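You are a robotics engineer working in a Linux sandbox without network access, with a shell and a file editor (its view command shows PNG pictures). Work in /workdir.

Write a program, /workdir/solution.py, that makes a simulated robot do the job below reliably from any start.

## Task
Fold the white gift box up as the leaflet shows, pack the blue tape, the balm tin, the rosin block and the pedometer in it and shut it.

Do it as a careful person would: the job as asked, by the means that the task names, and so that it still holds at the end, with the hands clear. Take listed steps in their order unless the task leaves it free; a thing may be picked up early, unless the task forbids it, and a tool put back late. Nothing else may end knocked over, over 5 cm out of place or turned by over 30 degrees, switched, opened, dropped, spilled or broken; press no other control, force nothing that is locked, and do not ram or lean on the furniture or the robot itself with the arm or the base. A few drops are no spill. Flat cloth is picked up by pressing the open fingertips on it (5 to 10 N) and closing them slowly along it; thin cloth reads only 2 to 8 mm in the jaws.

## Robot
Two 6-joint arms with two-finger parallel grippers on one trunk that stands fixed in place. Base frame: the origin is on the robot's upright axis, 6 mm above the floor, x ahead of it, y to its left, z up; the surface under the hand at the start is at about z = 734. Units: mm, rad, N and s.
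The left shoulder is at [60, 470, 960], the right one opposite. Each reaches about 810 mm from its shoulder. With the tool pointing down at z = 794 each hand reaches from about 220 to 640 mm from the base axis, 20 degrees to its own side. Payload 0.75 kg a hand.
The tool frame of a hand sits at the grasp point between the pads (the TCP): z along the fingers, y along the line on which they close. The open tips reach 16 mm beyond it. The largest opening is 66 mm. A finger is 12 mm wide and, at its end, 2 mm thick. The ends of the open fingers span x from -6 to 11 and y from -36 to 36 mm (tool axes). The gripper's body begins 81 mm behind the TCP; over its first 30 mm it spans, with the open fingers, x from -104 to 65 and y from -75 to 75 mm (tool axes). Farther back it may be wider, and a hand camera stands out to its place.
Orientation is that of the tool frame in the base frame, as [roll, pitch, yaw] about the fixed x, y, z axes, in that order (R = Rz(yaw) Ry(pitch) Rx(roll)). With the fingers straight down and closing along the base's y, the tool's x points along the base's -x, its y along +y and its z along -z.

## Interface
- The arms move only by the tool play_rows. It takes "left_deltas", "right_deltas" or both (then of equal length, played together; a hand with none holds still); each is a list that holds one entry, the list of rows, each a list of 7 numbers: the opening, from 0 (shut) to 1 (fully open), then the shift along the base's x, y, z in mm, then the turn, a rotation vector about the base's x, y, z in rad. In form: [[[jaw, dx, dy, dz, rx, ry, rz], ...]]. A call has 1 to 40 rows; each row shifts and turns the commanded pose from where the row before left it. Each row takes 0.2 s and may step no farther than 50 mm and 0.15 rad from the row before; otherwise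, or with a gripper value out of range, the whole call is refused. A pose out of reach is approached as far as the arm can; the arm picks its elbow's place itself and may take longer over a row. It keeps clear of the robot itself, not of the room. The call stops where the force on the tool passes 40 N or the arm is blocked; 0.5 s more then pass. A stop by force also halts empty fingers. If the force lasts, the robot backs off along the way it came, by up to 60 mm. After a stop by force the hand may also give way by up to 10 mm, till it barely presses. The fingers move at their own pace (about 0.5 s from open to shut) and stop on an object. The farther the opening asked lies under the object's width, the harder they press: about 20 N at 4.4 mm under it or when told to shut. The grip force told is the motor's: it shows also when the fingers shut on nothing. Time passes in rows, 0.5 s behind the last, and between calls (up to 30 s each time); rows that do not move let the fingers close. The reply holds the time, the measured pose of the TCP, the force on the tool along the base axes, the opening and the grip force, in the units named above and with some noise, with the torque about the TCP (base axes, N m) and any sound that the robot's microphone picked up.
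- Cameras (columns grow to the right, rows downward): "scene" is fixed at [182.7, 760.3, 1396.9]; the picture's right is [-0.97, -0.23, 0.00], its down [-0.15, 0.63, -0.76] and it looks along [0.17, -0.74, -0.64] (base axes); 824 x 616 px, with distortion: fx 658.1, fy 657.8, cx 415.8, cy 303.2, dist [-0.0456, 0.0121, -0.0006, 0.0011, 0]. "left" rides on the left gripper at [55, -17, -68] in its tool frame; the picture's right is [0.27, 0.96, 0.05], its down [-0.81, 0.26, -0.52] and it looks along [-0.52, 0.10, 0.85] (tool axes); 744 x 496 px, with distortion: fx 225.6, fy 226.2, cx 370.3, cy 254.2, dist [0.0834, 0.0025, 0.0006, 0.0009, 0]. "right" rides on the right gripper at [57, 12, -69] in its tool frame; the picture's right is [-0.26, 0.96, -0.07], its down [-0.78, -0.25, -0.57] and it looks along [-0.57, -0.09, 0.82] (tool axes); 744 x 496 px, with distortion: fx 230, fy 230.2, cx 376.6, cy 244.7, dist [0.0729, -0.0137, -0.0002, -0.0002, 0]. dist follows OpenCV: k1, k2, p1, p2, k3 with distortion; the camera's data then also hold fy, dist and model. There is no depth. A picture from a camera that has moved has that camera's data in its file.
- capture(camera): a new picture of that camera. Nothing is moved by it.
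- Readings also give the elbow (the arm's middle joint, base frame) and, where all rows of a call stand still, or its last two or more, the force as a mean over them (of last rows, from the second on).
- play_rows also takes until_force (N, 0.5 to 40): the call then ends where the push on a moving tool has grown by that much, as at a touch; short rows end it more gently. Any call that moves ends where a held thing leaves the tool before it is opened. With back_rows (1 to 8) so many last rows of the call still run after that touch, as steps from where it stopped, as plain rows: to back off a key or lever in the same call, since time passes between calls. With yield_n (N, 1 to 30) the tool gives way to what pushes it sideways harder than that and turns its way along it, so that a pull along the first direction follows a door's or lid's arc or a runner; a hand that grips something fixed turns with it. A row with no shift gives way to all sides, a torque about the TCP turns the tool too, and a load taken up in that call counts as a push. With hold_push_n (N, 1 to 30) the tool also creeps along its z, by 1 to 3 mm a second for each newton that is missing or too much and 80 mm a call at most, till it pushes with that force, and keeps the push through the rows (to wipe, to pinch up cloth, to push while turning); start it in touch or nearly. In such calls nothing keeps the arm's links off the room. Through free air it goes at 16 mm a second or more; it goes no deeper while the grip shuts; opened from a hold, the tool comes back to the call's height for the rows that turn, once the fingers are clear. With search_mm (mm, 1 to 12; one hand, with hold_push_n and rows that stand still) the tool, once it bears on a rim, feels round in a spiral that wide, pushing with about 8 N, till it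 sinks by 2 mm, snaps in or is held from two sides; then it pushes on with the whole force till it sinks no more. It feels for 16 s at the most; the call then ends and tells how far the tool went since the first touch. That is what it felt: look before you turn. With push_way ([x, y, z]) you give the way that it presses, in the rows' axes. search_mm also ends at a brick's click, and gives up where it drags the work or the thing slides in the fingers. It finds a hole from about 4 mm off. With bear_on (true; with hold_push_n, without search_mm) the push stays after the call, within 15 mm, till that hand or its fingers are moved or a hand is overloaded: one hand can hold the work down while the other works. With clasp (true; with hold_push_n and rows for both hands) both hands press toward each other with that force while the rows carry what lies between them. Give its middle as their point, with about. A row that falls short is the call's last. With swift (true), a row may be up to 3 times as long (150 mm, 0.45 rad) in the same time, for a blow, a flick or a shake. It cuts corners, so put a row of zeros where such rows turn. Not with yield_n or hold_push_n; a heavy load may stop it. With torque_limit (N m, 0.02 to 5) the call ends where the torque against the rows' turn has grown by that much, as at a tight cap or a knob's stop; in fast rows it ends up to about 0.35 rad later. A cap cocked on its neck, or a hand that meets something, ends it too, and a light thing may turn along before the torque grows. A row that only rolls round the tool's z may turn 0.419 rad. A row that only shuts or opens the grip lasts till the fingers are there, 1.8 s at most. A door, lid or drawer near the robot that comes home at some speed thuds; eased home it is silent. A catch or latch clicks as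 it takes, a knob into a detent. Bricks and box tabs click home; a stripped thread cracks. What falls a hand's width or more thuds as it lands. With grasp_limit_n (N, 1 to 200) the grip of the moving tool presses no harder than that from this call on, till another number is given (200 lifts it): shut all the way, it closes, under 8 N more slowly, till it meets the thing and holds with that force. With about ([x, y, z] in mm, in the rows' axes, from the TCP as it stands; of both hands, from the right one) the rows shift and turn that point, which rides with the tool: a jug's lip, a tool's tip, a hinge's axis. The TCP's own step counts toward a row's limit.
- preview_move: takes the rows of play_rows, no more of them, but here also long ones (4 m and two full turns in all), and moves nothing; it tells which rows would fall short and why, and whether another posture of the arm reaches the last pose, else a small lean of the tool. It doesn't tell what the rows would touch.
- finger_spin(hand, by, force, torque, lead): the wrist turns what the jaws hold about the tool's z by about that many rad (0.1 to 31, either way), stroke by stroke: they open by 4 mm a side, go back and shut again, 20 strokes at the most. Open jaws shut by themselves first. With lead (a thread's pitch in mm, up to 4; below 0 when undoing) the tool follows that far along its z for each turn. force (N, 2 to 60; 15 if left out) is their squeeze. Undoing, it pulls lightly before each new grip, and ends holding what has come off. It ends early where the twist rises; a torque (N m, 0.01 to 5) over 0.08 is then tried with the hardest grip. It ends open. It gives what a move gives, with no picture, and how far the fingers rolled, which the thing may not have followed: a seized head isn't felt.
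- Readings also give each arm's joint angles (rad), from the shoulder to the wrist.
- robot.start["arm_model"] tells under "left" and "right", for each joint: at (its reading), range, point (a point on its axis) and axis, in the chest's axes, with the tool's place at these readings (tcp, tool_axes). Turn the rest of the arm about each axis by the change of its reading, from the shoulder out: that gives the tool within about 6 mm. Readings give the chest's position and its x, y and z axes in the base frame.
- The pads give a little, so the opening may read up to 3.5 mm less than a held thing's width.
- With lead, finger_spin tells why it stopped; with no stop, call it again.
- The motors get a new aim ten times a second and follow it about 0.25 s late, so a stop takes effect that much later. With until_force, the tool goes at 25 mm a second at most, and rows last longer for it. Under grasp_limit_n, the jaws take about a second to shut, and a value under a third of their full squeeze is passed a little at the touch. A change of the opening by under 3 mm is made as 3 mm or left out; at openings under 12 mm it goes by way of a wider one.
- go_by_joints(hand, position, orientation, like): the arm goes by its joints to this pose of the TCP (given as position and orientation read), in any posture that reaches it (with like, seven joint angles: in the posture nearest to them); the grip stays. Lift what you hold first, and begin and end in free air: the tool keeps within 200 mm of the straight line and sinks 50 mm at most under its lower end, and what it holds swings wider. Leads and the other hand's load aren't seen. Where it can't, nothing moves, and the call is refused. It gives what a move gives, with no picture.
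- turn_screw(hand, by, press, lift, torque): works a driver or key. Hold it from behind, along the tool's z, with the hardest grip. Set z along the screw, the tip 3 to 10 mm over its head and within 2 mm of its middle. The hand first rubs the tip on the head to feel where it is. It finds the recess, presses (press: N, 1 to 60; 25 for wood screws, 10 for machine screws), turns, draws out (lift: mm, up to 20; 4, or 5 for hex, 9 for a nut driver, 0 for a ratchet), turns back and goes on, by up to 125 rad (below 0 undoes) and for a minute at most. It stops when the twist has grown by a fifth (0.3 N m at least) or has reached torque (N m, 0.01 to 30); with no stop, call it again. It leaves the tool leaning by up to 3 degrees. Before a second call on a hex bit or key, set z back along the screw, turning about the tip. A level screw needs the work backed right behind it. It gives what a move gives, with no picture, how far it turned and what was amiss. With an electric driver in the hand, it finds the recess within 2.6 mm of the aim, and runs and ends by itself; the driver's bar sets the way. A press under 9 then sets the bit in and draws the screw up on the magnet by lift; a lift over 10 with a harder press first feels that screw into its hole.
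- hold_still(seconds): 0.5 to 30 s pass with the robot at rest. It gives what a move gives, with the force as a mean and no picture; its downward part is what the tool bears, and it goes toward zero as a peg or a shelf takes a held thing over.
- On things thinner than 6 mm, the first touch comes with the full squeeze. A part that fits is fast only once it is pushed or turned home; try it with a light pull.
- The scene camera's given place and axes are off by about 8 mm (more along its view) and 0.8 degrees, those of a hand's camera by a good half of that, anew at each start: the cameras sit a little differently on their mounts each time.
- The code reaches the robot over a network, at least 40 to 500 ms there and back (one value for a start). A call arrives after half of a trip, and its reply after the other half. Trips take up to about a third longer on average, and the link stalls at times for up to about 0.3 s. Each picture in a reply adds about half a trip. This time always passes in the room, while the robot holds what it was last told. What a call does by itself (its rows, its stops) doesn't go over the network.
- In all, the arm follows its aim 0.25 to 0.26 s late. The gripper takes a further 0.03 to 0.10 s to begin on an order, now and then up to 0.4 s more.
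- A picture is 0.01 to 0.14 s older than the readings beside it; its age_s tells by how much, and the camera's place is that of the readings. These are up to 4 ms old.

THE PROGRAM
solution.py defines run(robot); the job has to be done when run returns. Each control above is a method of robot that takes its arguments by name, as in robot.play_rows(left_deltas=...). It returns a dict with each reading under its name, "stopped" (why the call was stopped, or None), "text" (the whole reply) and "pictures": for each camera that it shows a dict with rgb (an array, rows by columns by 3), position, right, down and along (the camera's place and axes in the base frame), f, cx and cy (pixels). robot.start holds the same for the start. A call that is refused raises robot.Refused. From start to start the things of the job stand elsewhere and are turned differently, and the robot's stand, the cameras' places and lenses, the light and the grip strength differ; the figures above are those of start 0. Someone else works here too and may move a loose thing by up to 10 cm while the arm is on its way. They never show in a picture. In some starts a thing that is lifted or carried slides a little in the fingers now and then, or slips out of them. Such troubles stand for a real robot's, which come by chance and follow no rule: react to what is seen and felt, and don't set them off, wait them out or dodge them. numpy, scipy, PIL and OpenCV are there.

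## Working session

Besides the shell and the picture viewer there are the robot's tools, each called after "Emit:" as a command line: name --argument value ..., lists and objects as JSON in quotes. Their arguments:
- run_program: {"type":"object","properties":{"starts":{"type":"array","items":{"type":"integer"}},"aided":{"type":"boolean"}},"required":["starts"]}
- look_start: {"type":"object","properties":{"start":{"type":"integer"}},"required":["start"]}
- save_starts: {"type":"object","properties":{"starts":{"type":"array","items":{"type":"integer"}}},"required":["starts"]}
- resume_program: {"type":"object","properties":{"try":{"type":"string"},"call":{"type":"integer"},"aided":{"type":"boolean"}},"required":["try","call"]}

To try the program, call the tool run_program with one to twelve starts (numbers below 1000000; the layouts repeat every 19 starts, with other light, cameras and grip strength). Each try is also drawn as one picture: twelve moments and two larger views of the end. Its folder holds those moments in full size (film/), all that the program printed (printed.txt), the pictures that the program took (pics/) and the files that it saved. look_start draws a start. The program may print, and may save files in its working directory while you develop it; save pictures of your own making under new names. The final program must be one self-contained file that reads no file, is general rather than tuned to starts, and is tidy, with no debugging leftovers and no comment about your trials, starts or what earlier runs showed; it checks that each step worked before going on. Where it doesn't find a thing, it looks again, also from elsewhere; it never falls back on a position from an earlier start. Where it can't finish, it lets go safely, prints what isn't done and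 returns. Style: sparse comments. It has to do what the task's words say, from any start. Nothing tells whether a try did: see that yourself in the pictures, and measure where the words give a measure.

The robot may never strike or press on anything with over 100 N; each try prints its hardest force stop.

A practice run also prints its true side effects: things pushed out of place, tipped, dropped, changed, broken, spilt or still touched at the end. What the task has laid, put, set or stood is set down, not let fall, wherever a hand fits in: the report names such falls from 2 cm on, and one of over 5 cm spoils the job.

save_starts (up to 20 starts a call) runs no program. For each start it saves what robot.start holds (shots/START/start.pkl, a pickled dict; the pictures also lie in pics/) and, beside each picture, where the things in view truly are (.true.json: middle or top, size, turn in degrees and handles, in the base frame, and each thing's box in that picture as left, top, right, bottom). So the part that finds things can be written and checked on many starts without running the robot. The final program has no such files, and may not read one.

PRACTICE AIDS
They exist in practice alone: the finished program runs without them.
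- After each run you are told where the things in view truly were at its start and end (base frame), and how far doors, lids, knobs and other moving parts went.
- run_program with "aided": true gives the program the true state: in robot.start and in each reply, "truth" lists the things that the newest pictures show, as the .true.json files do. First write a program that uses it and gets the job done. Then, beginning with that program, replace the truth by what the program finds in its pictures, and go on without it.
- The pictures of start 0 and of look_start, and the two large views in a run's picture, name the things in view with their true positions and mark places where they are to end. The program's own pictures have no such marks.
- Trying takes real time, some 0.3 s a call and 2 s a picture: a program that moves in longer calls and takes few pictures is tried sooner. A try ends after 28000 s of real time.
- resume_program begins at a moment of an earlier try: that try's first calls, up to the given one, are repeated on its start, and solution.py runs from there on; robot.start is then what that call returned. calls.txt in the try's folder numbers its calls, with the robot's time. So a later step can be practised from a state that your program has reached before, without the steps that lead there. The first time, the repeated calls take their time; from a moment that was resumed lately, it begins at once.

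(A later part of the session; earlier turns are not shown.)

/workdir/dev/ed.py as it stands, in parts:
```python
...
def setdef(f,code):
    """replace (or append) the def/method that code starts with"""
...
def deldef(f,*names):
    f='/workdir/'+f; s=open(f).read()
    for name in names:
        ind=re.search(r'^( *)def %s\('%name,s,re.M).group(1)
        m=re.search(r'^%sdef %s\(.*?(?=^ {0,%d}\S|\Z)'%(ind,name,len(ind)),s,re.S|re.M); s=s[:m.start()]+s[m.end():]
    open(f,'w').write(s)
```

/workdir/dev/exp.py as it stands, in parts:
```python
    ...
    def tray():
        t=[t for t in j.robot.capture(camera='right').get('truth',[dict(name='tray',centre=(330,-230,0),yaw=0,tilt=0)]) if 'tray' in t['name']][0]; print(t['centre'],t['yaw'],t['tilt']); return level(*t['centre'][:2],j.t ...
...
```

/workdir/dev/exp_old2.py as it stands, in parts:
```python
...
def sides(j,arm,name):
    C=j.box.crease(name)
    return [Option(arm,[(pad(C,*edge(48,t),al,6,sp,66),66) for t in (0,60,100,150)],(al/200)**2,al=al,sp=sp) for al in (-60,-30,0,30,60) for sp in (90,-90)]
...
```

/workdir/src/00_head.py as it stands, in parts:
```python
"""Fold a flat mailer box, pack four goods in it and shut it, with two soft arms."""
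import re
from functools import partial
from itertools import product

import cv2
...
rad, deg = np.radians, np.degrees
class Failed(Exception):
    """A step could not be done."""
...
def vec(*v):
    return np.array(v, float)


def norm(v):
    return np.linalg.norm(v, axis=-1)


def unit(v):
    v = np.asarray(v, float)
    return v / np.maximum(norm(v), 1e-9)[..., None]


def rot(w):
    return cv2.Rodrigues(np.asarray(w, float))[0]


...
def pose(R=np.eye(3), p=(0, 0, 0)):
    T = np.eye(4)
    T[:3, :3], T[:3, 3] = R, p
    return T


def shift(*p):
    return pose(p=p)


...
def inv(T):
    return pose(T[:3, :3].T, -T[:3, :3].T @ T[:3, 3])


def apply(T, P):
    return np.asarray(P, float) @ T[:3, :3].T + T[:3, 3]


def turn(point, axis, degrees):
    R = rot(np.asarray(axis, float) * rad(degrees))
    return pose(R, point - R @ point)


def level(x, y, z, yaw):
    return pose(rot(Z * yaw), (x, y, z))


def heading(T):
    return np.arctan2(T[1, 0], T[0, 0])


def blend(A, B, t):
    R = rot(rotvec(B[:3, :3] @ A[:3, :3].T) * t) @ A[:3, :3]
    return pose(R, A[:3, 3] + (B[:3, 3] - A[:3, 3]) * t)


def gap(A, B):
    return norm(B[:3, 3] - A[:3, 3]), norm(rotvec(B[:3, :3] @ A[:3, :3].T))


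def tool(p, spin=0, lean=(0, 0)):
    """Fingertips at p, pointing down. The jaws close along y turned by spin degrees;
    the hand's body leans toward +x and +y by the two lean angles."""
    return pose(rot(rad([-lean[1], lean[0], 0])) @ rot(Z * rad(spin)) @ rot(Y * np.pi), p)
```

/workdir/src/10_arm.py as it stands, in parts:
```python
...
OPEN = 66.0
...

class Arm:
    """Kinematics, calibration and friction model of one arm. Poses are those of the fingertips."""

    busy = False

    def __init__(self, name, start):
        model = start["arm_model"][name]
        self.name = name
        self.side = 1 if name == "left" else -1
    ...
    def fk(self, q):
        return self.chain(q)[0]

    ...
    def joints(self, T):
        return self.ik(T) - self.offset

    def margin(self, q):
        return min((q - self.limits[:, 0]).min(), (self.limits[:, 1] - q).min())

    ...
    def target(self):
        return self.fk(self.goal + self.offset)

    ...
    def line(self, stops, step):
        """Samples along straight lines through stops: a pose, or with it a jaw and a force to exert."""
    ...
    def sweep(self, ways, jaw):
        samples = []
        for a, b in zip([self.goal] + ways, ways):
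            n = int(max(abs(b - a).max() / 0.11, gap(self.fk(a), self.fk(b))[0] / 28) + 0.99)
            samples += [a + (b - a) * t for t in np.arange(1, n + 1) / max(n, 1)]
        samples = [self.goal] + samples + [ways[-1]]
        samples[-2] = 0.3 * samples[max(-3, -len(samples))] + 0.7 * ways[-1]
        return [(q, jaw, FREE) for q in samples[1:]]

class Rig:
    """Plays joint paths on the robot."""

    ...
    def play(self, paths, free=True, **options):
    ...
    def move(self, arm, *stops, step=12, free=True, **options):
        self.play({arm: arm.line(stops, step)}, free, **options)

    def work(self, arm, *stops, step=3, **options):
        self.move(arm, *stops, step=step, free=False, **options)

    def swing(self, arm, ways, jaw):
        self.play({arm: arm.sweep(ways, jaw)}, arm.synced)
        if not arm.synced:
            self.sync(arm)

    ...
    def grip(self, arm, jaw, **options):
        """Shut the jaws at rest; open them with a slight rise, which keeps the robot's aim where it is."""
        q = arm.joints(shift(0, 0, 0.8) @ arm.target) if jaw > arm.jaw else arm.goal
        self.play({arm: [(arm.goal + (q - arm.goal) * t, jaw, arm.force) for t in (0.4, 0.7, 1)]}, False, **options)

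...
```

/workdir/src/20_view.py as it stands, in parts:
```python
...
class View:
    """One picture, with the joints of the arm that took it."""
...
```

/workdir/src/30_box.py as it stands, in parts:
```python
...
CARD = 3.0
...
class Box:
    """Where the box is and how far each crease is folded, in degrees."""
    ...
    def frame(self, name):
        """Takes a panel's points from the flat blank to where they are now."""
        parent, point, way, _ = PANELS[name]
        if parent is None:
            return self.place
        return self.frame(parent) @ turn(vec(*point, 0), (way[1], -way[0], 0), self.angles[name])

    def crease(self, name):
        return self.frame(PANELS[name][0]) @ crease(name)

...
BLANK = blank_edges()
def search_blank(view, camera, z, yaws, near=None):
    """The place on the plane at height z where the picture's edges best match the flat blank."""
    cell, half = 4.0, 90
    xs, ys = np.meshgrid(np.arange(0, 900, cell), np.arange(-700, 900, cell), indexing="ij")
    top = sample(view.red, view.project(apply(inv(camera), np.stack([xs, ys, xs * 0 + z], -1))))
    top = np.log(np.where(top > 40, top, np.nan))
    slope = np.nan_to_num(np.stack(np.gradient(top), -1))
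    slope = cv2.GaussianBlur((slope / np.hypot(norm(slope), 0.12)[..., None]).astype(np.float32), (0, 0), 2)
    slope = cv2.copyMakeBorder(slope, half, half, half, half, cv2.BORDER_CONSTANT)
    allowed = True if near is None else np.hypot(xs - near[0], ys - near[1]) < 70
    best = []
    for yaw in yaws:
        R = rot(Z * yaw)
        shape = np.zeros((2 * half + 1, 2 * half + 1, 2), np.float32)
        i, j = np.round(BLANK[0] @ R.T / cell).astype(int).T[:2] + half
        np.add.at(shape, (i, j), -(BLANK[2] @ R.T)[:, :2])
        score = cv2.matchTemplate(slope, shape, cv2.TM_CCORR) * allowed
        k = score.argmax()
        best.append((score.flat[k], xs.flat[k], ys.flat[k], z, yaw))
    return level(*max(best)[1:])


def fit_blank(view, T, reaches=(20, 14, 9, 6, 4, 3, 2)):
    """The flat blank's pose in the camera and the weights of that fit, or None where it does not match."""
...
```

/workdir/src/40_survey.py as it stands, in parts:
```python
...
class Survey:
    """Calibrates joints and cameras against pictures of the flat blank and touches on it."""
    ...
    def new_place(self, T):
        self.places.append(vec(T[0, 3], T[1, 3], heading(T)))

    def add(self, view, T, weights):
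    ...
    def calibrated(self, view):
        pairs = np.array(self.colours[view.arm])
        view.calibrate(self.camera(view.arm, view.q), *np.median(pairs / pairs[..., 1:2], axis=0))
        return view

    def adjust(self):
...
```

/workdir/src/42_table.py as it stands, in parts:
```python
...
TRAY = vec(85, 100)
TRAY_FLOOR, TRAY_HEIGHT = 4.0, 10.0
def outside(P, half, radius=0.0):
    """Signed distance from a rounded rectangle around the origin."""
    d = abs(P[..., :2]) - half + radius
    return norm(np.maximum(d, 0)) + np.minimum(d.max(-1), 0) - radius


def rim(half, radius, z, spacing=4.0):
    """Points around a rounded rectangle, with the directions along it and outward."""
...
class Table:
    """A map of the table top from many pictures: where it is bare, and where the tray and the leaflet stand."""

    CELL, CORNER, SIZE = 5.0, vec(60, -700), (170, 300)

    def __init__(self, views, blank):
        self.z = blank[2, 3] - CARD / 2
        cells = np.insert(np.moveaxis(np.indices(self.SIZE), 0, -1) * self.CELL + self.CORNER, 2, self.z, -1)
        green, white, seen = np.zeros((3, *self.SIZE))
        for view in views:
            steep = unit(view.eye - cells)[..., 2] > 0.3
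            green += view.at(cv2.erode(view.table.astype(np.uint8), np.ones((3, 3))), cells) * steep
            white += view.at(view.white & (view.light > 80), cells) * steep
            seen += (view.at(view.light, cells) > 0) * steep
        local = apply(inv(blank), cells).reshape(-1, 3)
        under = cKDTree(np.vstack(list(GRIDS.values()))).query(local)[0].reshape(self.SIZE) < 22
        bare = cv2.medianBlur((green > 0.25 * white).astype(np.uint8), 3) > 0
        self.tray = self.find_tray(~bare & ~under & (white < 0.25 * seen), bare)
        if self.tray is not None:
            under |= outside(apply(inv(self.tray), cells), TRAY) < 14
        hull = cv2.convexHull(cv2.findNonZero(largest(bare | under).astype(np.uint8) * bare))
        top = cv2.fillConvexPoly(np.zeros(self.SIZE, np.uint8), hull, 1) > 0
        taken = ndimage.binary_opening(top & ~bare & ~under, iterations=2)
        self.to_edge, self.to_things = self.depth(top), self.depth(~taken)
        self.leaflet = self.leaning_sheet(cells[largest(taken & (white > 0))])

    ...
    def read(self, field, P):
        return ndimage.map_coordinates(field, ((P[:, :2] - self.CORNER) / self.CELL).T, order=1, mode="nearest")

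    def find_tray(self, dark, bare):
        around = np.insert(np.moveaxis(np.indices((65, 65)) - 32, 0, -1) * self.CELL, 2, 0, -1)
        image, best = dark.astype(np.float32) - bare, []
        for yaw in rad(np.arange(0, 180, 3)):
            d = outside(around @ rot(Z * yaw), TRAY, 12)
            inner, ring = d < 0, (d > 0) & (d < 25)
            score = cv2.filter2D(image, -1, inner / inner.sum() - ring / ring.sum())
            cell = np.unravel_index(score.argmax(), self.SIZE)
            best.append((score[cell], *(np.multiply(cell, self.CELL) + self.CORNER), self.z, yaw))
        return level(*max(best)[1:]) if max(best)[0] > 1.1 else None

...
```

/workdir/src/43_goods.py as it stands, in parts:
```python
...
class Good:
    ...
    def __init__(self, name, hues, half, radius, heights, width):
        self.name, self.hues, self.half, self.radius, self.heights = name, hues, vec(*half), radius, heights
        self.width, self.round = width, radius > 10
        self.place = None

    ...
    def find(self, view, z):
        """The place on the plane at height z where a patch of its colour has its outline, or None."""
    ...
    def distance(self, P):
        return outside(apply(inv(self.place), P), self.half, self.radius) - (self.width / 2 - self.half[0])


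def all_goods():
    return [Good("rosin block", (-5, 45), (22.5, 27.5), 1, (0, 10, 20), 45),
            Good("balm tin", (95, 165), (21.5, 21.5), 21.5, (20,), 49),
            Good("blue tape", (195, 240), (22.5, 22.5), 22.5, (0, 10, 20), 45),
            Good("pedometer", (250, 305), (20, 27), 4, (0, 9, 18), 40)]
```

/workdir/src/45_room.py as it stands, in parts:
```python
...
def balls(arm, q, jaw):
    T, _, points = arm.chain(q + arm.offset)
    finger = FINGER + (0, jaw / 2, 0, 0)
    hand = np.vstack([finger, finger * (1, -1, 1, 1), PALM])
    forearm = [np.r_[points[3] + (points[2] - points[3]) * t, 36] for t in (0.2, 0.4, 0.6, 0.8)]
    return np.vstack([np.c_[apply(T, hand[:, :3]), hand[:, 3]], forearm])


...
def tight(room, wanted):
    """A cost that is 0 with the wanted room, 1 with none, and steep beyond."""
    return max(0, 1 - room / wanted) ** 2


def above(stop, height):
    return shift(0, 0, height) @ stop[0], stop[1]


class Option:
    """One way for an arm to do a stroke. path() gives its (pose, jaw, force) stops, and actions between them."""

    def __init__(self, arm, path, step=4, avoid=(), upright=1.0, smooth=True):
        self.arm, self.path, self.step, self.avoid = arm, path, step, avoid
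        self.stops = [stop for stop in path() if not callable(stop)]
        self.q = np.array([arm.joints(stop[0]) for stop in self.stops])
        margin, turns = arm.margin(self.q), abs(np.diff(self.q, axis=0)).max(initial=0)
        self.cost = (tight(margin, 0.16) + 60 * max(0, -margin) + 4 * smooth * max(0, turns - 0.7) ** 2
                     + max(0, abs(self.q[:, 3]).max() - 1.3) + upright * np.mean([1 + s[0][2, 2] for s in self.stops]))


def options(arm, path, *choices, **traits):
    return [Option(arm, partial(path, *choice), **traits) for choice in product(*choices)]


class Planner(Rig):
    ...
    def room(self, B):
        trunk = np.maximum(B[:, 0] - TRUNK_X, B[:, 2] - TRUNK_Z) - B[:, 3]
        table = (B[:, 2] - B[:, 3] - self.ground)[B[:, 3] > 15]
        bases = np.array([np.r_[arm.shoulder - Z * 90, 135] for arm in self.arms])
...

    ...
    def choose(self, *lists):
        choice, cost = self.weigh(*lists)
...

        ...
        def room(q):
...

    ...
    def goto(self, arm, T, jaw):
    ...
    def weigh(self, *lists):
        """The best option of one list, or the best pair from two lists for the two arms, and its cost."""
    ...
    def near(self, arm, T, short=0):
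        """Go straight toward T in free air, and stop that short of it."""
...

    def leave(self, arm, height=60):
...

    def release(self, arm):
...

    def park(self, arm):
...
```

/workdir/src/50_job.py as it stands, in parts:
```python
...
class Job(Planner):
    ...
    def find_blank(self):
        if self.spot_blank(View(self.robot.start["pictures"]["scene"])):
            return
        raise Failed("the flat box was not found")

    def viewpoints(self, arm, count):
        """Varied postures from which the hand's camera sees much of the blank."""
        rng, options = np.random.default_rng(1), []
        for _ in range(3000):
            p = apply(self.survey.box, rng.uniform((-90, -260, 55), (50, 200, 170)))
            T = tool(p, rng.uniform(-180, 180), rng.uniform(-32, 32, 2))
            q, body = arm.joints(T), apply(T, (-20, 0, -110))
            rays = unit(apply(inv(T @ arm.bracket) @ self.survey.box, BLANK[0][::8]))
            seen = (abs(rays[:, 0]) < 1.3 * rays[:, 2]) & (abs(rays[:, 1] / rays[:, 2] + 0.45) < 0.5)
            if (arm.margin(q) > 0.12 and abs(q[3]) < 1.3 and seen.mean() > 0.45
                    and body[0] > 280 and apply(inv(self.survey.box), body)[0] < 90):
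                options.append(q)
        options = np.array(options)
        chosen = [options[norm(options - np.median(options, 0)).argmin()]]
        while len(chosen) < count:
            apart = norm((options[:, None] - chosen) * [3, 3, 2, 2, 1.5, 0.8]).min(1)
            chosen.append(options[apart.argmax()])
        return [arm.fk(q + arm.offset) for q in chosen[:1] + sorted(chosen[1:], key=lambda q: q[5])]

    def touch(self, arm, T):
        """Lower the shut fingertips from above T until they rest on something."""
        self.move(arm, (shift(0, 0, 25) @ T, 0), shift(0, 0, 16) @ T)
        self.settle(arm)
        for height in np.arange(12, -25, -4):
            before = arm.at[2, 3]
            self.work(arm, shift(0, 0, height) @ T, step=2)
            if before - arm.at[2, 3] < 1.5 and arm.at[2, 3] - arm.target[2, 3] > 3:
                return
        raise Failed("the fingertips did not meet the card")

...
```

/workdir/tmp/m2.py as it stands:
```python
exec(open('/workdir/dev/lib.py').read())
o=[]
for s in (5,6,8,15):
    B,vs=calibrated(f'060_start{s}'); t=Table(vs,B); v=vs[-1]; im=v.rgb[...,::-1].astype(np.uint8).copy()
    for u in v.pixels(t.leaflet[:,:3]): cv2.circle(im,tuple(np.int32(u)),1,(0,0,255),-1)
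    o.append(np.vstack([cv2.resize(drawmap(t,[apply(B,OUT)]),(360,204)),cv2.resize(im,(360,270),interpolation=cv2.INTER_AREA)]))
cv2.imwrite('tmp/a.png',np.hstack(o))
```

```bash
cd /workdir && dev/p <<'E'
sub('src/10_arm.py','''class Arm:''','''def lowest_corner(T):
    return np.r_[np.tanh(T[2, :2] * -8) * (6, 2), 0]


class Arm:''','''samples[1:]]

class Rig''','''samples[1:]]


class Rig''')
deldef('src/10_arm.py','press')
setdef('src/10_arm.py','''
    def dwell(self, seconds):
        self.robot.hold_still(seconds=seconds)
''')
sub('src/00_head.py','from itertools import product','from itertools import groupby, product','import re\n','import re\nfrom collections import namedtuple\nfrom contextlib import contextmanager, suppress\n')
sub('src/45_room.py','def __init__(self, arm, path, step=4, avoid=(), upright=1.0, smooth=True):','def __init__(self, arm, path, cost, step=4, avoid=(), upright=1.0, smooth=True):',
'''        self.cost = (tight(margin, 0.16) + 60 * max(0, -margin) + 4 * smooth * max(0, turns - 0.7) ** 2
                     + max(0, abs(self.q[:, 3]).max() - 1.3) + upright * np.mean([1 + s[0][2, 2] for s in self.stops]))
''','''        self.cost = cost + tight(margin, 0.16) + 60 * max(0, -margin) + 4 * smooth * max(0, turns - 0.7) ** 2
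        self.cost += max(0, abs(self.q[:, 3]).max() - 1.3) + upright * np.mean([1 + s[0][2, 2] for s in self.stops])
''','''def options(arm, path, *choices, **traits):
    return [Option(arm, partial(path, *choice), **traits) for choice in product(*choices)]''','''def options(arm, path, *choices, cost=lambda *choice: 0, **traits):
    return [Option(arm, partial(path, *choice), cost(*choice), **traits) for choice in product(*choices)]''')
sub('src/30_box.py','''    def crease(self, name):''','''    def folded(self, **angles):
        return Box(self.place, {**self.angles, **angles})

    def crease(self, name):''')
E
git init -q . 2>/dev/null; rm -f src/50_job.py; cat > src/50_eyes.py <<'E'


# ---------------------------------------------------------------- looking

SPINS = (0, -45, 45, -90, 90, -135, 135)
LEANS = [(0, 0), *product((20, 35, 50), (0, -50, 50))]


def leaning(arm, p, spin, lean, swing):
    """Fingertips at p, with the hand leaning toward its shoulder, or by the swing to one side of it."""
    x, y, _ = arm.shoulder - p
    return level(*p, np.arctan2(y, x) + rad(swing)) @ tool((0, 0, 0), 180 + spin - swing, (lean, 0))


def standing(arm, p, spin, lean):
    T = leaning(arm, p, spin, *lean)
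    return T @ shift(*-lowest_corner(T)), 0


class Observer(Planner):
    """Calibrates the robot on the flat blank and keeps track of the box, the tray and the goods."""

    def __init__(self, robot):
        super().__init__(robot)
        self.survey, self.table, self.goods = Survey(self), None, all_goods()

    def picture(self, arm=None):
        name = arm.name if arm else "scene"
        return View(self.robot.capture(camera=name)["pictures"][name], arm)

    def look(self, arm):
        return self.survey.calibrated(self.picture(arm))

    def adopt_survey(self):
        self.box, self.ground = Box(self.survey.box), self.survey.z - CARD / 2

    def overviews(self, arm):
        for y, spin in ((120, 30), (300, -30)):
            self.goto(arm, tool((340, y * arm.side, 1020), spin * arm.side), OPEN)
            yield self.picture(arm)

    def find_blank(self):
        def views():
            yield View(self.robot.start["pictures"]["scene"])
            yield View(self.robot.start["pictures"]["left"], self.left)
            for arm in self.arms:
                yield from self.overviews(arm)
                yield self.picture()

        for view in views():
            camera = self.survey.camera(view.arm)
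            guess = search_blank(view, camera, self.survey.z, rad(np.arange(-180, 180, 4)))
            if found := fit_blank(view, inv(camera) @ guess):
                self.survey.new_place(camera @ found[0])
                self.survey.add(view, *found)
                return self.adopt_survey()
        raise Failed("the flat box was not found")

    def sight_blank(self, view):
        camera, box = self.survey.camera(view.arm), self.survey.box
        found = fit_blank(view, inv(camera) @ box)
        if not found:
            guess = search_blank(view, camera, self.survey.z, heading(box) + rad(np.arange(-30, 31, 3)), box[:2, 3])
            found = fit_blank(view, inv(camera) @ guess)
        if found:
            self.survey.add(view, *found)
            self.adopt_survey()
        return bool(found)

    def viewpoints(self, arm, count):
        """Varied postures from which the hand's camera sees much of the blank."""
        rng, postures = np.random.default_rng(len(self.survey.sightings)), []
        for _ in range(3000):
            p = apply(self.survey.box, rng.uniform((-90, -260, 60), (50, 200, 170)))
            T = tool(p, rng.uniform(-180, 180), rng.uniform(-32, 32, 2))
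            q, body = arm.joints(T), apply(T, (-20, 0, -110))
            rays = unit(apply(inv(T @ arm.bracket) @ self.survey.box, BLANK[0][::8]))
            seen = (abs(rays[:, 0]) < 1.3 * rays[:, 2]) & (abs(rays[:, 1] / rays[:, 2] + 0.45) < 0.5)
            if (arm.margin(q) > 0.12 and abs(q[3]) < 1.3 and seen.mean() > 0.45
                    and apply(inv(self.survey.box), body)[0] < 90 and self.room(balls(arm, q, OPEN)) > 35):
                postures.append(q)
        if len(postures) < count:
            raise Failed(f"the flat box is out of the {arm.name} hand's sight")
        postures = np.array(postures)
        chosen = [postures[norm(postures - np.median(postures, 0)).argmin()]]
        while len(chosen) < count:
            chosen.append(postures[norm((postures[:, None] - chosen) * [3, 3, 2, 2, 1.5, 0.8]).min(1).argmax()])
        return [arm.fk(q + arm.offset) for q in chosen[:1] + sorted(chosen[1:], key=lambda q: q[5])]

    def touch(self, arm):
        """Lower the shut fingertips until they rest on the blank, which tells how long the fingers are."""
        def path(x, y, spin, lean):
            stop = standing(arm, apply(self.box.place, (x, y, CARD / 2)), spin, lean)
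            return [above(stop, 70), stop]

        option, = self.choose(options(arm, path, (0, -40), (0, -50, 50, -110, 110, -160), (0,), LEANS))
        hover, (T, _) = option.stops
        self.goto(arm, *hover)
        self.near(arm, T, 18)
        for height in np.arange(12, -25, -4):
            before = arm.at[2, 3]
            self.work(arm, shift(0, 0, height) @ T, step=2)
            if before - arm.at[2, 3] < 1.5 and arm.at[2, 3] - arm.target[2, 3] > 3:
                self.survey.touches[arm] = arm.q
                self.survey.adjust()
                self.adopt_survey()
                return self.leave(arm, 90)
        raise Failed("the fingertips did not meet the card")

    def calibrate(self, arm):
        views, seen = [], 0
        while seen < 5:
            if len(views) > 15:
                raise Failed(f"the {arm.name} hand's camera does not find the flat box")
            for T in self.viewpoints(arm, 6):
                self.goto(arm, T, OPEN)
                views.append(self.picture(arm))
                seen += self.sight_blank(views[-1])
        self.touch(arm)
        return views

    def map_table(self):
        views = [view for arm in self.arms for view in [*self.calibrate(arm), *self.overviews(arm)]]
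        self.table = Table(map(self.survey.calibrated, views), self.box.place)
        self.things, self.tray = self.table.leaflet, self.table.tray
        if self.tray is None:
            raise Failed("the tray was not found")

    def watch(self, arm, place, distance, leans, again=0):
        """Point the hand at a place from a distance, from another side each time it looks again."""
        def path(spin, lean):
            T = pose(rot(rad([-lean[1], lean[0], 0])) @ place[:3, :3], place[:3, 3]) @ tool((0, 0, 0), spin)
            return [(T @ shift(0, 0, -distance - 25 * again), OPEN)]

        spins = np.add((0, -25, 25), (0, 150, -60, -150)[again] * arm.side)
        option, = self.choose(options(arm, path, spins, leans))
        self.goto(arm, *option.stops[0])

    def watch_box(self, again=0):
        self.watch(self.right, self.box.place @ shift(0, 0, 20), 240, product((-5, -18), (-25, -35, -45)), again)
        self.watch(self.left, self.box.place @ shift(0, 110, 60), 240, product((-10, -22), (10, 22)), again)
        return [self.look(arm) for arm in self.arms]

    def observe(self, names=()):
        """See where the box is and how far the named creases are folded."""
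        for again in range(3):
            if box := self.track(self.watch_box(again), names):
                self.box = box
                return
        raise Failed("the box was lost from sight")

    def glance(self, arm):
        """Follow a small shift of the box."""
        if not (box := self.follow(self.look(arm))):
            raise Failed("the box has moved")
        self.box = box

    def track(self, views, names):
        return Tracker(views).search(self.box, names)

    def follow(self, view):
        return Tracker([view]).follow(self.box)

    def views_of(self, place):
        for again in range(4):
            with suppress(Failed):
                self.watch(self.right, place, 190, product((0, -15, -30), (0, -15, -30)), again)
                yield self.look(self.right)

    def find_tray(self):
        views = []
        for view in self.views_of(self.tray):
            views.append(view)
            if (tray := self.table.find_tray(views, self.tray)) is not None:
                self.tray = tray
                return
        raise Failed("the tray was not found")

    def find_goods(self, goods, *places):
        for place in places:
            for view in self.views_of(place):
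                for good in goods:
                    good.place = good.find(view, self.ground + TRAY_FLOOR)
                goods = [good for good in goods if good.place is None]
                if not goods:
                    return
        raise Failed(f"the {goods[0].name} was not found")
E
cat > src/60_folds.py <<'E'


# ---------------------------------------------------------------- folding

WALL = 48.1


def edge(r, angle):
    """Where the outer face of a folded panel is at r from its crease, as x and z of the crease's frame."""
    return (rot(Y * rad(angle)) @ (-r, 0, -CARD / 2))[::2]


def pad(C, x, z, jaw, out, spin, tilt, along=0):
    """The outer finger's tip at a point of a crease's frame, leaning out and tilted along the crease."""
    p = vec(x, along, z)
    return C @ turn(p, Y, -out) @ turn(p, X, -tilt) @ tool(p + X * jaw / 2, spin), abs(jaw)


def onward(start, angles):
    return [start] + [angle for angle in angles if angle > start + 4]


def sign(name):
    return 1 if "right" in name else -1


class Folder(Observer):
    """The strokes that fold the card. Each gives options for the working hand and for the one that holds the box.

    A crease springs back to about 0.6 of the angle it was bent to, so panels are bent far past their place."""

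    attempt = 0

    def holds(self, arm, spots, avoid=(), goals=()):
        def path(spot, spin, lean):
            stops = [standing(arm, apply(T, (*spot, CARD / 2)), spin, lean) for T in (self.box.place, *goals)]
            return [above(stops[0], 60), *stops]

        return options(arm, path, spots, SPINS, LEANS, cost=lambda spot, spin, lean: (spin / 900) ** 2,
                       avoid=avoid, upright=0.5)

    def hover(self, option):
        self.goto(option.arm, *option.path()[0])
        option.arm.busy = True

    def hold(self, option, force):
        arm = option.arm
        self.hover(option)
        if not self.other(arm).busy:
            self.glance(self.other(arm))
        stop = option.path()[1]
        self.near(arm, stop[0], 10)
        self.work(arm, stop, (*stop, -Z * force))

    def stroke(self, option, holder=None):
        arm = option.arm
        if holder:
            self.hold(holder, 19)
        self.hover(option)
        self.glance(arm)
        self.perform(option)
        if self.other(arm).busy:
            self.leave(self.other(arm))

    def perform(self, option):
        """Play an option's path. Where that fails, the hand goes back the way it came."""
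        arm, path = option.arm, option.path()
        try:
            self.near(arm, path[1][0], 8)
            for acts, part in groupby(path[1:], callable):
                for act in part if acts else [partial(self.work, arm, *part, step=option.step)]:
                    act()
        except Failed:
            stops = [stop[:2] for stop in path if not callable(stop)]
            reached = np.argmin([np.dot(gap(arm.at, T), (1, 50)) + i / 2 for i, (T, _) in enumerate(stops)])
            self.work(arm, *stops[:max(reached, 1)][::-1], step=6)
            raise
        self.release(arm)

    def drag(self, goal):
        """Slide the open card by pressing on it with both hands."""
        spots = [(0, -160), (-40, -110), (40, -110)] if self.box.angles["front"] < 4 else [(0, -40)]
        pair = self.choose(self.holds(self.left, [(0, 160), (0, 220), (0, 280)], goals=[goal]),
                           self.holds(self.right, spots, goals=[goal]))
        paths, count = {}, int(max(gap(o.stops[1][0], o.stops[2][0])[0] for o in pair) / 5) + 2
        for option in pair:
            self.hold(option, 9)
            _, (A, _), (B, _) = option.path()
            force = unit(B[:3, 3] - A[:3, 3]) * 4 - Z * 9
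            paths[option.arm] = option.arm.line([(blend(A, B, t), 0, force) for t in np.linspace(0, 1, count)], 8)
        self.play(paths, False)
        for arm in self.arms:
            self.work(arm, arm.target)
            self.leave(arm)
        self.box.place = goal

    def pinches(self, arm, grips, motion, jaw, **traits):
        """Options that pinch an upright edge and slide the thing it belongs to."""
        def path(grip, spin, lean):
            T = grip @ pose(rot(Y * rad(lean)) @ rot(Z * rad(spin)))
            return [above((T, jaw), 50), (T, jaw), partial(self.grip, arm, 0), (T, 0), (motion @ T, 0),
                    partial(self.grip, arm, jaw), above((motion @ T, jaw), 55)]

        return options(arm, path, grips, (0, 180), (0, -20, 20), step=6, **traits)

    def carry(self, goal):
        grips, motion = [self.box.place @ tool((0, -83, 28))], goal @ inv(self.box.place)
        self.stroke(*self.choose([o for arm in self.arms[::-1] for o in self.pinches(arm, grips, motion, 36)]))
        self.box.place = goal

    def start_side(self, arm, name):
        """Pin a flat side and lift the rest of the blank by its far edge."""
        other = "left side" if name == "right side" else "right side"

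        def path(spin, tilt):
            C = self.box.crease(name) @ pose(rot(Z * np.pi))
            x, z = edge(WALL, self.box.angles[other]) + (-163, CARD / 2)
            inward, start = C[:3, 0], deg(np.arctan2(z, -x))
            down = pad(C, x - 4, -CARD / 2, OPEN, 6, spin, tilt)
            arc = [pad(C, *edge(np.hypot(x, z), start + t) - (0, z), 58, 6, spin, tilt)[0]
                   for t in (0, 1, 3, 6, 10, 15, 20, 26, 36, 25, 18)]
            off = shift(*inward * -8) @ arc[-1], OPEN
            return [above(down, 60), down, (*down, -Z * 4),
                    partial(self.work, arm, (arc[0], 30, inward * 5 - Z * 3), step=30, grasp_limit_n=5 + 3 * self.attempt),
                    partial(self.grip, arm, 30), *[(T, 30, inward * 5 + Z * 2) for T in arc[1:]],
                    partial(self.work, arm, off, grasp_limit_n=200), above(off, 40)]

        tilts = (0, -15, 15, -25, 25) if self.box.angles[other] > 8 else (0,)
        return options(arm, path, (90, -90), tilts, step=3, upright=2), self.holds(self.other(arm), [(sign(name) * 89, 0)])

    def side_options(self, arm, name, path):
        spots = product((0, -20 * sign(name)), (-20 * sign(name), -40 * sign(name)))
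        return options(arm, path, (90, -90), (0, -15, -30, -40), (0, -25), step=3), self.holds(self.other(arm), spots)

    def fold_side(self, arm, name):
        def path(*posture):
            C, start = self.box.crease(name), self.box.angles[name]

            def at(t, off=0):
                if t > 90:
                    return pad(C, *edge(WALL - 10, t), 50, 0, *posture)
                (x, z), out = edge(WALL, t), np.interp(t, (60, 90), (12, 0))
                below = min(z + 1, 10)
                return pad(C, x + below * np.tan(rad(out)) - off, z - below, 50, out, *posture)

            fold = [(*at(t), C[:3, 0] * 6 * max(np.sin(rad(t)), t < 90) + Z * 3.6 * np.cos(rad(t)))
                    for t in onward(start, (25, 35, 45, 60, 75, 90, 105, 120, 135, 145, 152, 160))]
            return [above(at(start, 6), 60), at(start, 6), *fold, partial(self.dwell, 10),
                    *map(at, (140, 120, 100, 80, 70)), above(at(70), 45)]

        return self.side_options(arm, name, path)

    def straighten_side(self, arm, name):
        def path(*posture):
            C = self.box.crease(name)
            start, end = (pad(C, edge(WALL, t)[0], 34, 40, 0, *posture) for t in (self.box.angles[name] - 15, 96))
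            return [above(start, 40), start, (*end, C[:3, 0] * (3 + 2 * self.attempt)), partial(self.dwell, 5),
                    start, above(start, 40)]

        return self.side_options(arm, name, path)

    def fold_ear(self, arm, name):
        s, f = sign(name), -1 if "front" in name else 1

        def path(spin, tilt, early):
            def at(t):
                cos, sin = np.cos(rad(t)), np.sin(rad(t))
                p = s * (82.5 + 1.5 * cos - 48 * sin), f * (83 + 48 * cos + 7 * sin), 11
                lean = s * np.interp(t, (80, 145), (4, -15)), f * tilt * np.interp(t, (-10, 60), (early, 1))
                return self.box.place @ tool(p, spin, lean) @ shift(0, 18 * s * np.sign(spin), 0), 36

            fold = [at(t) for t in onward(self.box.angles[name] - 18, (-10, 0, *range(15, 136, 15), 145))]
            return [above(fold[0], 55), *fold, partial(self.dwell, 5), *map(at, (120, 95, 70, 60)), above(at(60), 60)]

        return (options(arm, path, (90, -90), (17, 25, 35), (0, 1), upright=0,
                        cost=lambda spin, tilt, early: ((tilt - 25) / 30) ** 2),
                self.holds(self.other(arm), [(0, 0), (0, -f * 40)]))

    def tip_up(self, arm, name):
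        """Pin the flat front or back wall, and tip the box up over that crease by one of its sides."""
        if name == "front":
            top, spot, grips, leans = 45, (0, -103), [(82.5, 20, 25), (82.5, 50, 25)], product((20, 0), (-15, 0))
        else:
            top, spot, grips, leans = 38, (0, 103), [(-81.5, -10, 14), (-81.5, -20, 14)], product((-35, -25), (0, -8))
        top += 6 * self.attempt

        def path(grip, spin, lean):
            C = crease(name)

            def at(part, jaw=0):
                p = apply(C @ turn(vec(0, 0, 0), Y, -top * part) @ inv(C), grip)
                return self.box.place @ tool(p, spin, (0, np.interp(part, (0, 1), lean))), jaw

            return [above(at(0, 30), 50), at(0, 30), partial(self.grip, arm, 0),
                    *[(*at(part), Z * 2) for part in (0.1, 0.25, 0.5, 0.75, 1)], partial(self.dwell, 3),
                    at(0.75), at(0.55), partial(self.leave, self.other(arm), 70),
                    at(0.25), at(0), partial(self.grip, arm, 30), above(at(0, 30), 50)]

        return (options(arm, path, grips, (90, -90), leans, step=6, upright=0,
                        cost=lambda grip, spin, lean: (35 - np.ptp(lean)) / 100),
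                self.holds(self.other(arm), [spot]))

    def roll_front(self, arm, name):
        """Raise the front wall, bend it over between the fingers, and squeeze until its tabs click."""
        def path(*posture):
            C, start = self.box.crease("front"), self.box.angles["front"] - 8
            inward = C[:3, 0]

            def at(x, z, out, jaw):
                return pad(C, x, z, -jaw, out, *posture)

            under = at(*edge(112, start), 45, 0)
            up = [(*at(*edge(88, t), 45, 0), inward * 3) for t in onward(start, (40, 55, 70, 90))]
            over = [(*at(*stop), inward * 3 - Z * force) for *stop, force in (
                (17, 84, 42, 26, 2), (33, 72, 38, 44, 4), (39, 54, 27, 46, 5), (38, 38, 14, 41, 6),
                (33, 24, 6, 35, 6), (28, 14, 0, 30, 4), (26, 6, -5, 31, 2))]
            rock = [partial(self.work, arm, (*at(3.5, 7, out, 0), inward * -8)) for out in (-5, 4, -5, 4, -5)]
            return [above(under, 60), under, *up, *over, partial(self.grip, arm, 0), *rock, at(3.5, 7, 0, 0),
                    partial(self.grip, arm, 30), (at(3.5, 77, 0, 0)[0], 30)]

        return (options(arm, path, (90, -90), (0, -12, 12, -24, 24), upright=1.4),
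                self.holds(self.other(arm), [(0, 0), (0, 30), (0, 60)]))

    def raise_lid(self, arm, name):
        def path(out, *posture):
            C, start, top = self.box.crease("back"), self.box.angles["back"] - 4, 120 + 8 * self.attempt

            def at(t, r=232):
                lid = self.box.folded(back=min(t, 90), lid=max(t - 90, 0)).frame("lid")
                return pad(C, *apply(inv(C) @ lid, (0, 86.6 + r, -2.5))[::2], 0, out, *posture)

            return [above(at(start, 266), 60), at(start, 266), *map(at, np.linspace(start, top, 10)),
                    partial(self.dwell, 10), *map(at, (105, 90, 75, 60, 45)), at(45, 275), above(at(45, 275), 60)]

        return (options(arm, path, (35, 45), (90, -90), (0, -15, 15), step=8),
                self.holds(self.other(arm), [(0, 0), (0, -30)], self.box.folded(back=90, lid=30).balls()))

    def bend(self, arm, name):
        """Pinch a wing or the flap and turn it about its crease, with the fingers slanted along the crease."""
        flap = name == "flap"
        top = (125 if flap else 153) + 4 * self.attempt

        def path(spin, slant):
            back = self.box.angles["back"]

            def at(t, jaw=0, out=0):
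                box = self.box.folded(back=np.interp(t, (0.6 * top, top), (back, 16)) if flap else back)
                T = pose(np.c_[-X, Z, Y], (-26, 0 if flap else -34 * sign(name), 0))
                T = T @ pose(rot(Y * rad(-slant)) @ rot(Z * rad(spin))) @ shift(0, 0, -out)
                return box.crease(name) @ turn(vec(0, 0, 0), Y, t) @ T, jaw

            start = self.box.angles[name]
            return [at(start, 36, 55), at(start, 36), partial(self.pinch, arm), *map(at, np.linspace(start, top, 11)),
                    partial(self.dwell, 8), *map(at, np.linspace(top, 0.62 * top, 4)),
                    partial(self.grip, arm, 20), at(0.62 * top, 20, 55)]

        slants = (90, 75, 105, 60, 120) if flap else [90 - sign(name) * s for s in (62, 57)]
        return (options(arm, path, (0, 180), slants, step=3, upright=0),
                self.holds(self.other(arm), [(0, 0), (0, -30)], self.box.balls()))

    def pinch(self, arm):
        self.grip(arm, 0)
        if arm.width < 0.8:
            raise Failed("the fingers shut on nothing")

    def on_lid(self, back, lid, r, spin, tilt, off=0):
        lean = np.interp(back + lid, (40, 90, 150, 180), (70, 50, 25, 10))
        off += CARD / 2 + 6 * abs(np.sin(rad(180 - back - lid - lean)))
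        p = apply(Box(np.eye(4)).folded(back=back, lid=lid).frame("lid"), (0, 134.4 + r, -off))
        return self.box.place @ tool(p, spin, (tilt, lean)), 0

    def at_front(self, y, z, spin, tilt, lean):
        return self.box.place @ tool((0, y - 6 * np.cos(rad(lean)), z - 6 * np.sin(rad(lean))), spin, (tilt, -lean)), 0

    def on_flap(self, lid, flap, *posture):
        p = apply(Box(np.eye(4)).folded(back=90, lid=lid, flap=flap).frame("flap"), (0, 317.5, -CARD / 2))
        return self.at_front(*p[1:], *posture)

    def closings(self):
        def lower(*posture):
            back, lid = self.box.angles["back"], self.box.angles["lid"]
            way = [(60, 15, 130), (75, 20, 90), (85, 25, 50), (90, 35, 45), (90, 50, 45), (90, 64, 45)]
            return [*[self.on_lid(back, lid, 150, *posture, off) for off in (50, 25)],
                    self.on_lid(back + 10, lid, 150, *posture),
                    *[(*self.on_lid(*stop, *posture), -Z * 4 * (stop[1] > 30)) for stop in way if stop[0] > back + 10]]

        def tuck(*posture):
            wait = self.at_front(-96, 44, *posture)
            return [above(wait, 40), wait, self.at_front(-89, 44, *posture), self.at_front(-105, 44, *posture),
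                    self.at_front(-105, 120, *posture), self.on_flap(64, 45, *posture), self.on_flap(80, 104, *posture)]

        def tilted(spin, tilt, *_):
            return (tilt / 60) ** 2

        return (options(self.left, lower, (0, 180), (0, -15, 15, -30), cost=tilted, upright=0),
                options(self.right, tuck, (0, 180), (0, -15, 15, -30), (28, 38, 45, 55), cost=tilted, upright=0))

    def close_lid(self, lower, tuck):
        """The left hand pushes the lid down while the right one stops the box, then tucks the flap in."""
        left, right = self.arms
        self.hover(tuck)
        self.glance(right)
        stops = tuck.path()
        self.near(right, stops[1][0])
        self.work(right, stops[2])
        self.hover(lower)
        self.work(left, *lower.path()[1:], step=5)
        self.work(right, *stops[3:6], step=8)
        for lid, flap in ((64, 73), (66, 90), (70, 104), (75, 108), (80, 108)):
            self.play({left: left.line([(*self.on_lid(90, lid, 45, *lower.path.args), -Z * 7)], 1),
                       right: right.line([(*self.on_flap(lid, flap, *tuck.path.args), Y * 4 * (flap > 80))], 3)}, False)
        self.work(right, self.at_front(-100, 72, *tuck.path.args))
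        self.work(left, (*self.on_lid(90, 90, 45, *lower.path.args), -Z * 10))
        self.dwell(15)
        self.leave(right, 40)
        self.leave(left)
E
cat > src/70_job.py <<'E'


# ---------------------------------------------------------------- the job

# A fold is done once its panel stands at the least angle; after tells what angles the stroke usually leaves.
Fold = namedtuple("Fold", "stroke hand panel least after")

FRONT = [Fold(Folder.start_side, "left", "left side", 6, {"left side": 13}),
         Fold(Folder.start_side, "right", "right side", 6, {"right side": 10, "left side": 20}),
         Fold(Folder.fold_side, "right", "left side", 68, {"left side": 87}),
         Fold(Folder.fold_side, "left", "right side", 68, {"right side": 87}),
         Fold(Folder.fold_ear, "right", "left front ear", 76, {"left front ear": 86}),
         Fold(Folder.fold_ear, "right", "right front ear", 76, {"right front ear": 86}),
         Fold(Folder.straighten_side, "right", "left side", 84, {"left side": 87}),
         Fold(Folder.straighten_side, "left", "right side", 84, {"right side": 87}),
         Fold(Folder.tip_up, "left", "front", 14, {"front": 22}),
         Fold(Folder.roll_front, "right", "inner", 80, {"front": 90, "top": 88, "inner": 92})]
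BACK = [Fold(Folder.fold_ear, "left", "left back ear", 76, {"left back ear": 87}),
        Fold(Folder.fold_ear, "left", "right back ear", 76, {"right back ear": 87}),
        Fold(Folder.tip_up, "right", "back", 6.5, {"back": 10}),
        Fold(Folder.raise_lid, "left", "back", 30, {"back": 42, "lid": 12})]
LID = [Fold(Folder.bend, "left", "right wing", 84, {"right wing": 89}),
       Fold(Folder.bend, "left", "left wing", 84, {"left wing": 89}),
       Fold(Folder.bend, "left", "flap", 60, {"flap": 72, "back": 24})]
SPOTS = (35, 35), (-35, 35), (35, -33), (-35, -33)


class Job(Folder):
    STAGES = {"find_blank": "finding the box", "map_table": "finding the tray", "make_room": "laying the box out",
              "recalibrate": "measuring the box", "fold_front": "folding the sides and the front",
              "fold_back": "folding the back", "fold_lid": "folding the wings and the flap",
              "pack": "packing the goods", "shut": "shutting the lid", "return_tray": "putting the tray back"}

    @contextmanager
    def trial(self):
        try:
            yield
        except (Failed, self.robot.Refused):
            self.let_go()

    def let_go(self):
        for arm in self.arms:
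            if arm.busy:
                with suppress(Failed, self.robot.Refused):
                    self.work(arm, (arm.at, arm.width + 12 * (arm.width > 1)), grasp_limit_n=200)
                    self.work(arm, shift(0, 0, max(5, self.ground + 75 - arm.at[2, 3])) @ arm.at, step=8)
                self.release(arm)

    def crowding(self, P, trays):
        """The cost of having the box's low points P close to other things."""
        rooms = [self.table.read(self.table.to_things, P)] + [outside(apply(inv(T), P), TRAY) for T in trays]
        return 3 * sum(tight(room.min(), 25) for room in rooms)

    def station(self, wish, folds, trays, more=()):
        """The place near the wished one where the folds, and more strokes, are easiest to do, and its cost."""
        now, costs = self.box, {}

        def terms(offset):
            yield (norm(offset) / 7) ** 2
            self.box = Box(shift(*offset[:2] * 10, 0) @ wish @ pose(rot(Z * offset[2] * 0.05)), now.angles)
            P = self.box.balls()[:, :3]
            yield self.crowding(P[P[:, 2] < self.ground + 20], trays)
            yield 3 * tight(self.table.read(self.table.to_edge, self.box.balls(["left side"])).min(), 25)
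            for fold in folds:
                if self.box.angles[fold.panel] < fold.least:
                    yield self.weigh(*fold.stroke(self, getattr(self, fold.hand), fold.panel))[1]
                    self.box = self.box.folded(**fold.after)
            for stroke in more:
                yield self.weigh(*stroke())[1]

        best, least = np.zeros(3), np.inf
        for stride in (3, 1):
            while fresh := [o for o in best + stride * np.vstack([np.zeros(3), np.eye(3), -np.eye(3)]) if tuple(o) not in costs]:
                cost = costs[tuple(fresh[0])] = sum_below(terms(fresh[0]), least)
                if cost < least:
                    best, least, place = fresh[0], cost, self.box.place
        self.box = now
        return place, least

    def wish(self, x, y, yaw):
        return level(x, y, self.box.place[2, 3], rad(yaw))

    def bring_box(self, goal, within):
        for _ in range(4):
            mm, angle = gap(self.box.place, goal)
            if max(mm, 200 * angle) < within:
                return
            with self.trial():
                (self.carry if self.box.angles["inner"] > 70 else self.drag)(goal)
            self.observe(("back", "lid") if self.box.angles["back"] > 5 else ())

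    def move_tray(self, goal):
        def crowded(grip, *_):
            return tight(min(good.distance(grip[:3, 3]) for good in loose), 30) if loose else 0

        loose = [good for good in self.goods if not good.packed]
        for tries in range(4):
            self.find_tray()
            mm, angle = gap(self.tray, goal)
            if max(mm, 100 * angle) < 15 + 6 * tries:
                return
            if loose:
                self.find_goods(loose, self.tray)
            P, along, _ = rim(TRAY - 2, 12, TRAY_FLOOR + 0.5, 30)
            grips = [self.tray @ tool(p, deg(np.arctan2(a[1], a[0]))) for p, a in zip(P, along)]
            grips.sort(key=lambda T: abs(np.cross(T[:3, 3] - self.tray[:3, 3], goal[:3, 3] - self.tray[:3, 3])[2]))
            with self.trial():
                option, = self.choose(self.pinches(self.right, grips[:10], goal @ inv(self.tray), 22, cost=crowded))
                self.hover(option)
                self.perform(option)
                self.tray = goal
        raise Failed("the tray would not slide")

    def make_room(self):
        wish = self.wish(382, 90, 8)
        self.site, cost = self.station(wish, FRONT, [self.tray])
        site, least = self.station(wish, FRONT, [])
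        if cost > least + 1.5:
            self.site, card, outline = site, Box(site).balls()[:, :3], rim(TRAY, 12, 0)[0]

            def unfit(T):
                rooms = [self.table.read(field, apply(T, outline)) for field in (self.table.to_edge, self.table.to_things)]
                return (self.crowding(card, [T @ shift(0, 0, 0)]) + tight(np.min(rooms), 30)
                        + norm(T[:2, 3] - (400, -250)) / 300)

            self.move_tray(min((shift(x, y, 0) @ self.tray for x in range(-150, 151, 15) for y in range(-360, 0, 15)), key=unfit))
        self.observe()
        self.bring_box(self.site, 12)

    def recalibrate(self):
        self.survey.new_place(self.box.place)
        for arm in self.arms:
            self.park(self.other(arm))
            self.calibrate(arm)

    def fold(self, folds):
        """Do the first fold that is not as it should be, until all are."""
        names, tries = list(dict.fromkeys(name for fold in folds for name in fold.after)), [0] * len(folds)
        while True:
            self.observe(names)
            due = [i for i, fold in enumerate(folds) if self.box.angles[fold.panel] < fold.least * (1 - 0.025 * tries[i])]
            if not due:
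                return
            fold, self.attempt = folds[due[0]], tries[due[0]]
            if self.attempt == 4:
                raise Failed(f"the {fold.panel} would not fold")
            tries[due[0]] += 1
            self.bring_box(self.site, 28)
            with self.trial():
                self.stroke(*self.choose(*fold.stroke(self, getattr(self, fold.hand), fold.panel)))
                self.box = self.box.folded(**fold.after)

    def fold_front(self):
        self.fold(FRONT)

    def fold_back(self):
        self.site, _ = self.station(self.wish(400, 45, 12), BACK, [self.tray])
        self.bring_box(self.site, 15)
        self.fold(BACK)

    def fold_lid(self):
        self.site, _ = self.station(self.wish(390, 45, 20), LID, [self.tray])
        self.bring_box(self.site, 15)
        self.fold(LID)

    def transfers(self, good, spot):
        """Options that pick a good up and lay it on a spot in the box, with the same lean at both ends."""
        others = [other for other in self.goods if other is not good and not other.packed]

        def jaw(spin):
            return min(OPEN, 16 + (good.width if good.round or spin % 180 else 2 * good.half[1]))

        def path(spin, lean, turned):
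            L = pose(rot(Y * rad(lean)))
            pick = good.place @ tool((0, 0, 7), spin) @ L, jaw(spin)
            lay = self.box.place @ tool((*spot, 7 + CARD / 2), turned) @ L, jaw(spin) - 7
            return [above(pick, 70), pick, lay, above(lay, 65)]

        def crowded(spin, *_):
            fingers = apply(good.place @ tool((0, 0, 0), spin), [(0, s * (jaw(spin) / 2 + 4), 0) for s in (-1, 1)])
            return sum(2 * tight(other.distance(fingers).min(), 20) for other in others) + (jaw(spin) - jaw(90)) / 10

        spins = range(0, 360, 20 if good.round else 90)
        return options(self.right, path, spins, (0, -15, 15, -25, 25, -35, 35), (0, 90, 180, 270), cost=crowded, smooth=False),

    def transfer(self, good, option):
        arm = option.arm
        self.hover(option)
        place = good.find(self.look(arm), self.ground + TRAY_FLOOR)
        if place is None or gap(place, good.place)[0] > 12:
            raise Failed(f"the {good.name} has moved")
        good.place[:3, 3] = place[:3, 3]
        _, (A, _), (B, jaw), _ = option.path()
        self.near(arm, A)
        self.grip(arm, 0)
        width = arm.width
        if not good.width - 7 < width < jaw + 3:
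            raise Failed(f"the {good.name} is not in the fingers")
        ways = []
        for t in np.linspace(0, 1, 12):
            p, q = blend(A, B, t)[:3, 3], arm.joints(A) * (1 - t) + arm.joints(B) * t
            height = np.interp(outside(apply(inv(self.box.place), p), 88), (60, 110), (66, 36))
            ways.append(pose(arm.fk(q + arm.offset)[:3, :3], p + Z * height))
        self.move(arm, ways[0])
        self.swing(arm, [arm.joints(T) for T in ways[1:]], 0)
        if abs(arm.width - width) > 6:
            raise Failed(f"the {good.name} has slipped")
        self.near(arm, B, 10)
        self.work(arm, B)
        self.grip(arm, width + 11)
        self.leave(arm, 70)

    def check_goods(self, goods, *places):
        self.find_goods(goods, *places)
        for good in goods:
            good.packed = outside(apply(inv(self.box.place), good.place[:3, 3]), 64) < 0

    def pack(self):
        self.find_goods(self.goods, self.tray)
        jobs = list(zip(self.goods, SPOTS))
        self.site, _ = self.station(self.box.place, [], [self.tray], [partial(self.transfers, *jobs[0])])
        for good, spot in jobs:
            for _ in range(4):
                self.observe(("back", "lid"))
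                self.bring_box(self.site, 25)
                self.find_goods([other for other in self.goods if not other.packed], self.tray, self.box.place)
                with self.trial():
                    self.transfer(good, *self.choose(*self.transfers(good, spot)))
                self.check_goods([good], self.box.place, self.tray)
                if good.packed:
                    break
            else:
                raise Failed(f"the {good.name} could not be laid in the box")

    def shut(self):
        self.site, _ = self.station(self.box.place, [], [self.tray, self.table.tray], [self.closings])
        for _ in range(3):
            self.fold(LID)
            self.bring_box(self.site, 15)
            with self.trial():
                self.close_lid(*self.choose(*self.closings()))
                self.box = self.box.folded(back=88, lid=91, flap=90)
            self.observe(("back", "lid"))
            if self.box.angles["back"] + self.box.angles["lid"] > 176:
                return
        raise Failed("the lid would not stay shut")

    def return_tray(self):
        if self.tray is not self.table.tray:
            self.move_tray(self.table.tray)


def run(robot):
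    job, todo = Job(robot), dict(Job.STAGES)
    try:
        for stage in Job.STAGES:
            getattr(job, stage)()
            del todo[stage]
    except (Failed, robot.Refused) as trouble:
        job.let_go()
        print(f"Stopped: {trouble}. Not done: {', '.join(todo.values())}.")
    for arm in job.arms:
        with suppress(Failed, robot.Refused):
            job.park(arm)
E
dev/p <<'E'
sub('src/45_room.py','''def above(''','''def sum_below(terms, limit):
    total = 0
    for term in terms:
        total += term
        if total >= limit:
            break
    return total


def above(''')
sub('src/43_goods.py','self.place = None','self.place, self.packed = None, False')
sub('src/30_box.py','near[1]) < 70','near[1]) < 130')
E
python3 - <<'E'
s=open('/workdir/src/42_table.py').read()
a=s.index('    def __init__(self, views, blank):'); b=s.index('        hull = cv2')
s=s[:a]+'''    def __init__(self, views, blank):
        self.z = blank[2, 3] - CARD / 2
        self.cells = cells = np.insert(np.moveaxis(np.indices(self.SIZE), 0, -1) * self.CELL + self.CORNER, 2, self.z, -1)
        bare, white, dark = self.census(views)
        under = cKDTree(Box(blank).balls()[:, :3]).query(cells)[0] < 22
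        self.tray = self.match_tray(dark & ~under, bare, 0)
        if self.tray is not None:
            under |= outside(apply(inv(self.tray), cells), TRAY) < 14
'''+s[b:]
s=s.replace('(white > 0))])','white)])').replace('''    def find_tray(self, dark, bare):''','''    def census(self, views):
        green, white, seen = np.zeros((3, *self.SIZE))
        for view in views:
            steep = unit(view.eye - self.cells)[..., 2] > 0.3
            green += view.at(ndimage.binary_erosion(view.table), self.cells) * steep
            white += view.at(view.white & (view.light > 110), self.cells) * steep
            seen += (view.at(view.light, self.cells) > 0) * steep
        bare = ndimage.median_filter(green > 0.25 * white, 3)
        return bare, white > 0, ~bare & (white < 0.25 * seen)

    def find_tray(self, views, near):
        bare, _, dark = self.census(views)
        return self.match_tray(dark & (norm(self.cells - near[:3, 3]) < 330) & (self.to_edge > 0), bare, heading(near))

    def match_tray(self, dark, bare, about):''').replace('rad(np.arange(0, 180, 3))','about + rad(np.arange(-90, 90, 2))').replace('[0] > 1.1 else','[0] > 1.45 else')
open('/workdir/src/42_table.py','w').write(s)
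E
sed -i 's/t=Table(vs,B);/t=Table(vs,B); print(t.tray[:2,3],deg(heading(t.tray)),[(T is not None and T[:2,3]) for T in (t.find_tray(vs[-2:-1],t.tray),t.find_tray(vs[-3:-1],t.tray))]);/' tmp/m2.py; python3 tmp/m2.py; rm -rf .git
```

```text
[400. -40.] 40.0 [False, False]
[ 340. -270.] -14.0 [array([ 340., -270.]), array([ 340., -270.])]
[ 425. -230.] 10.0 [array([ 425., -225.]), array([ 425., -225.])]
[ 475. -100.] -10.0 [False, False]
```

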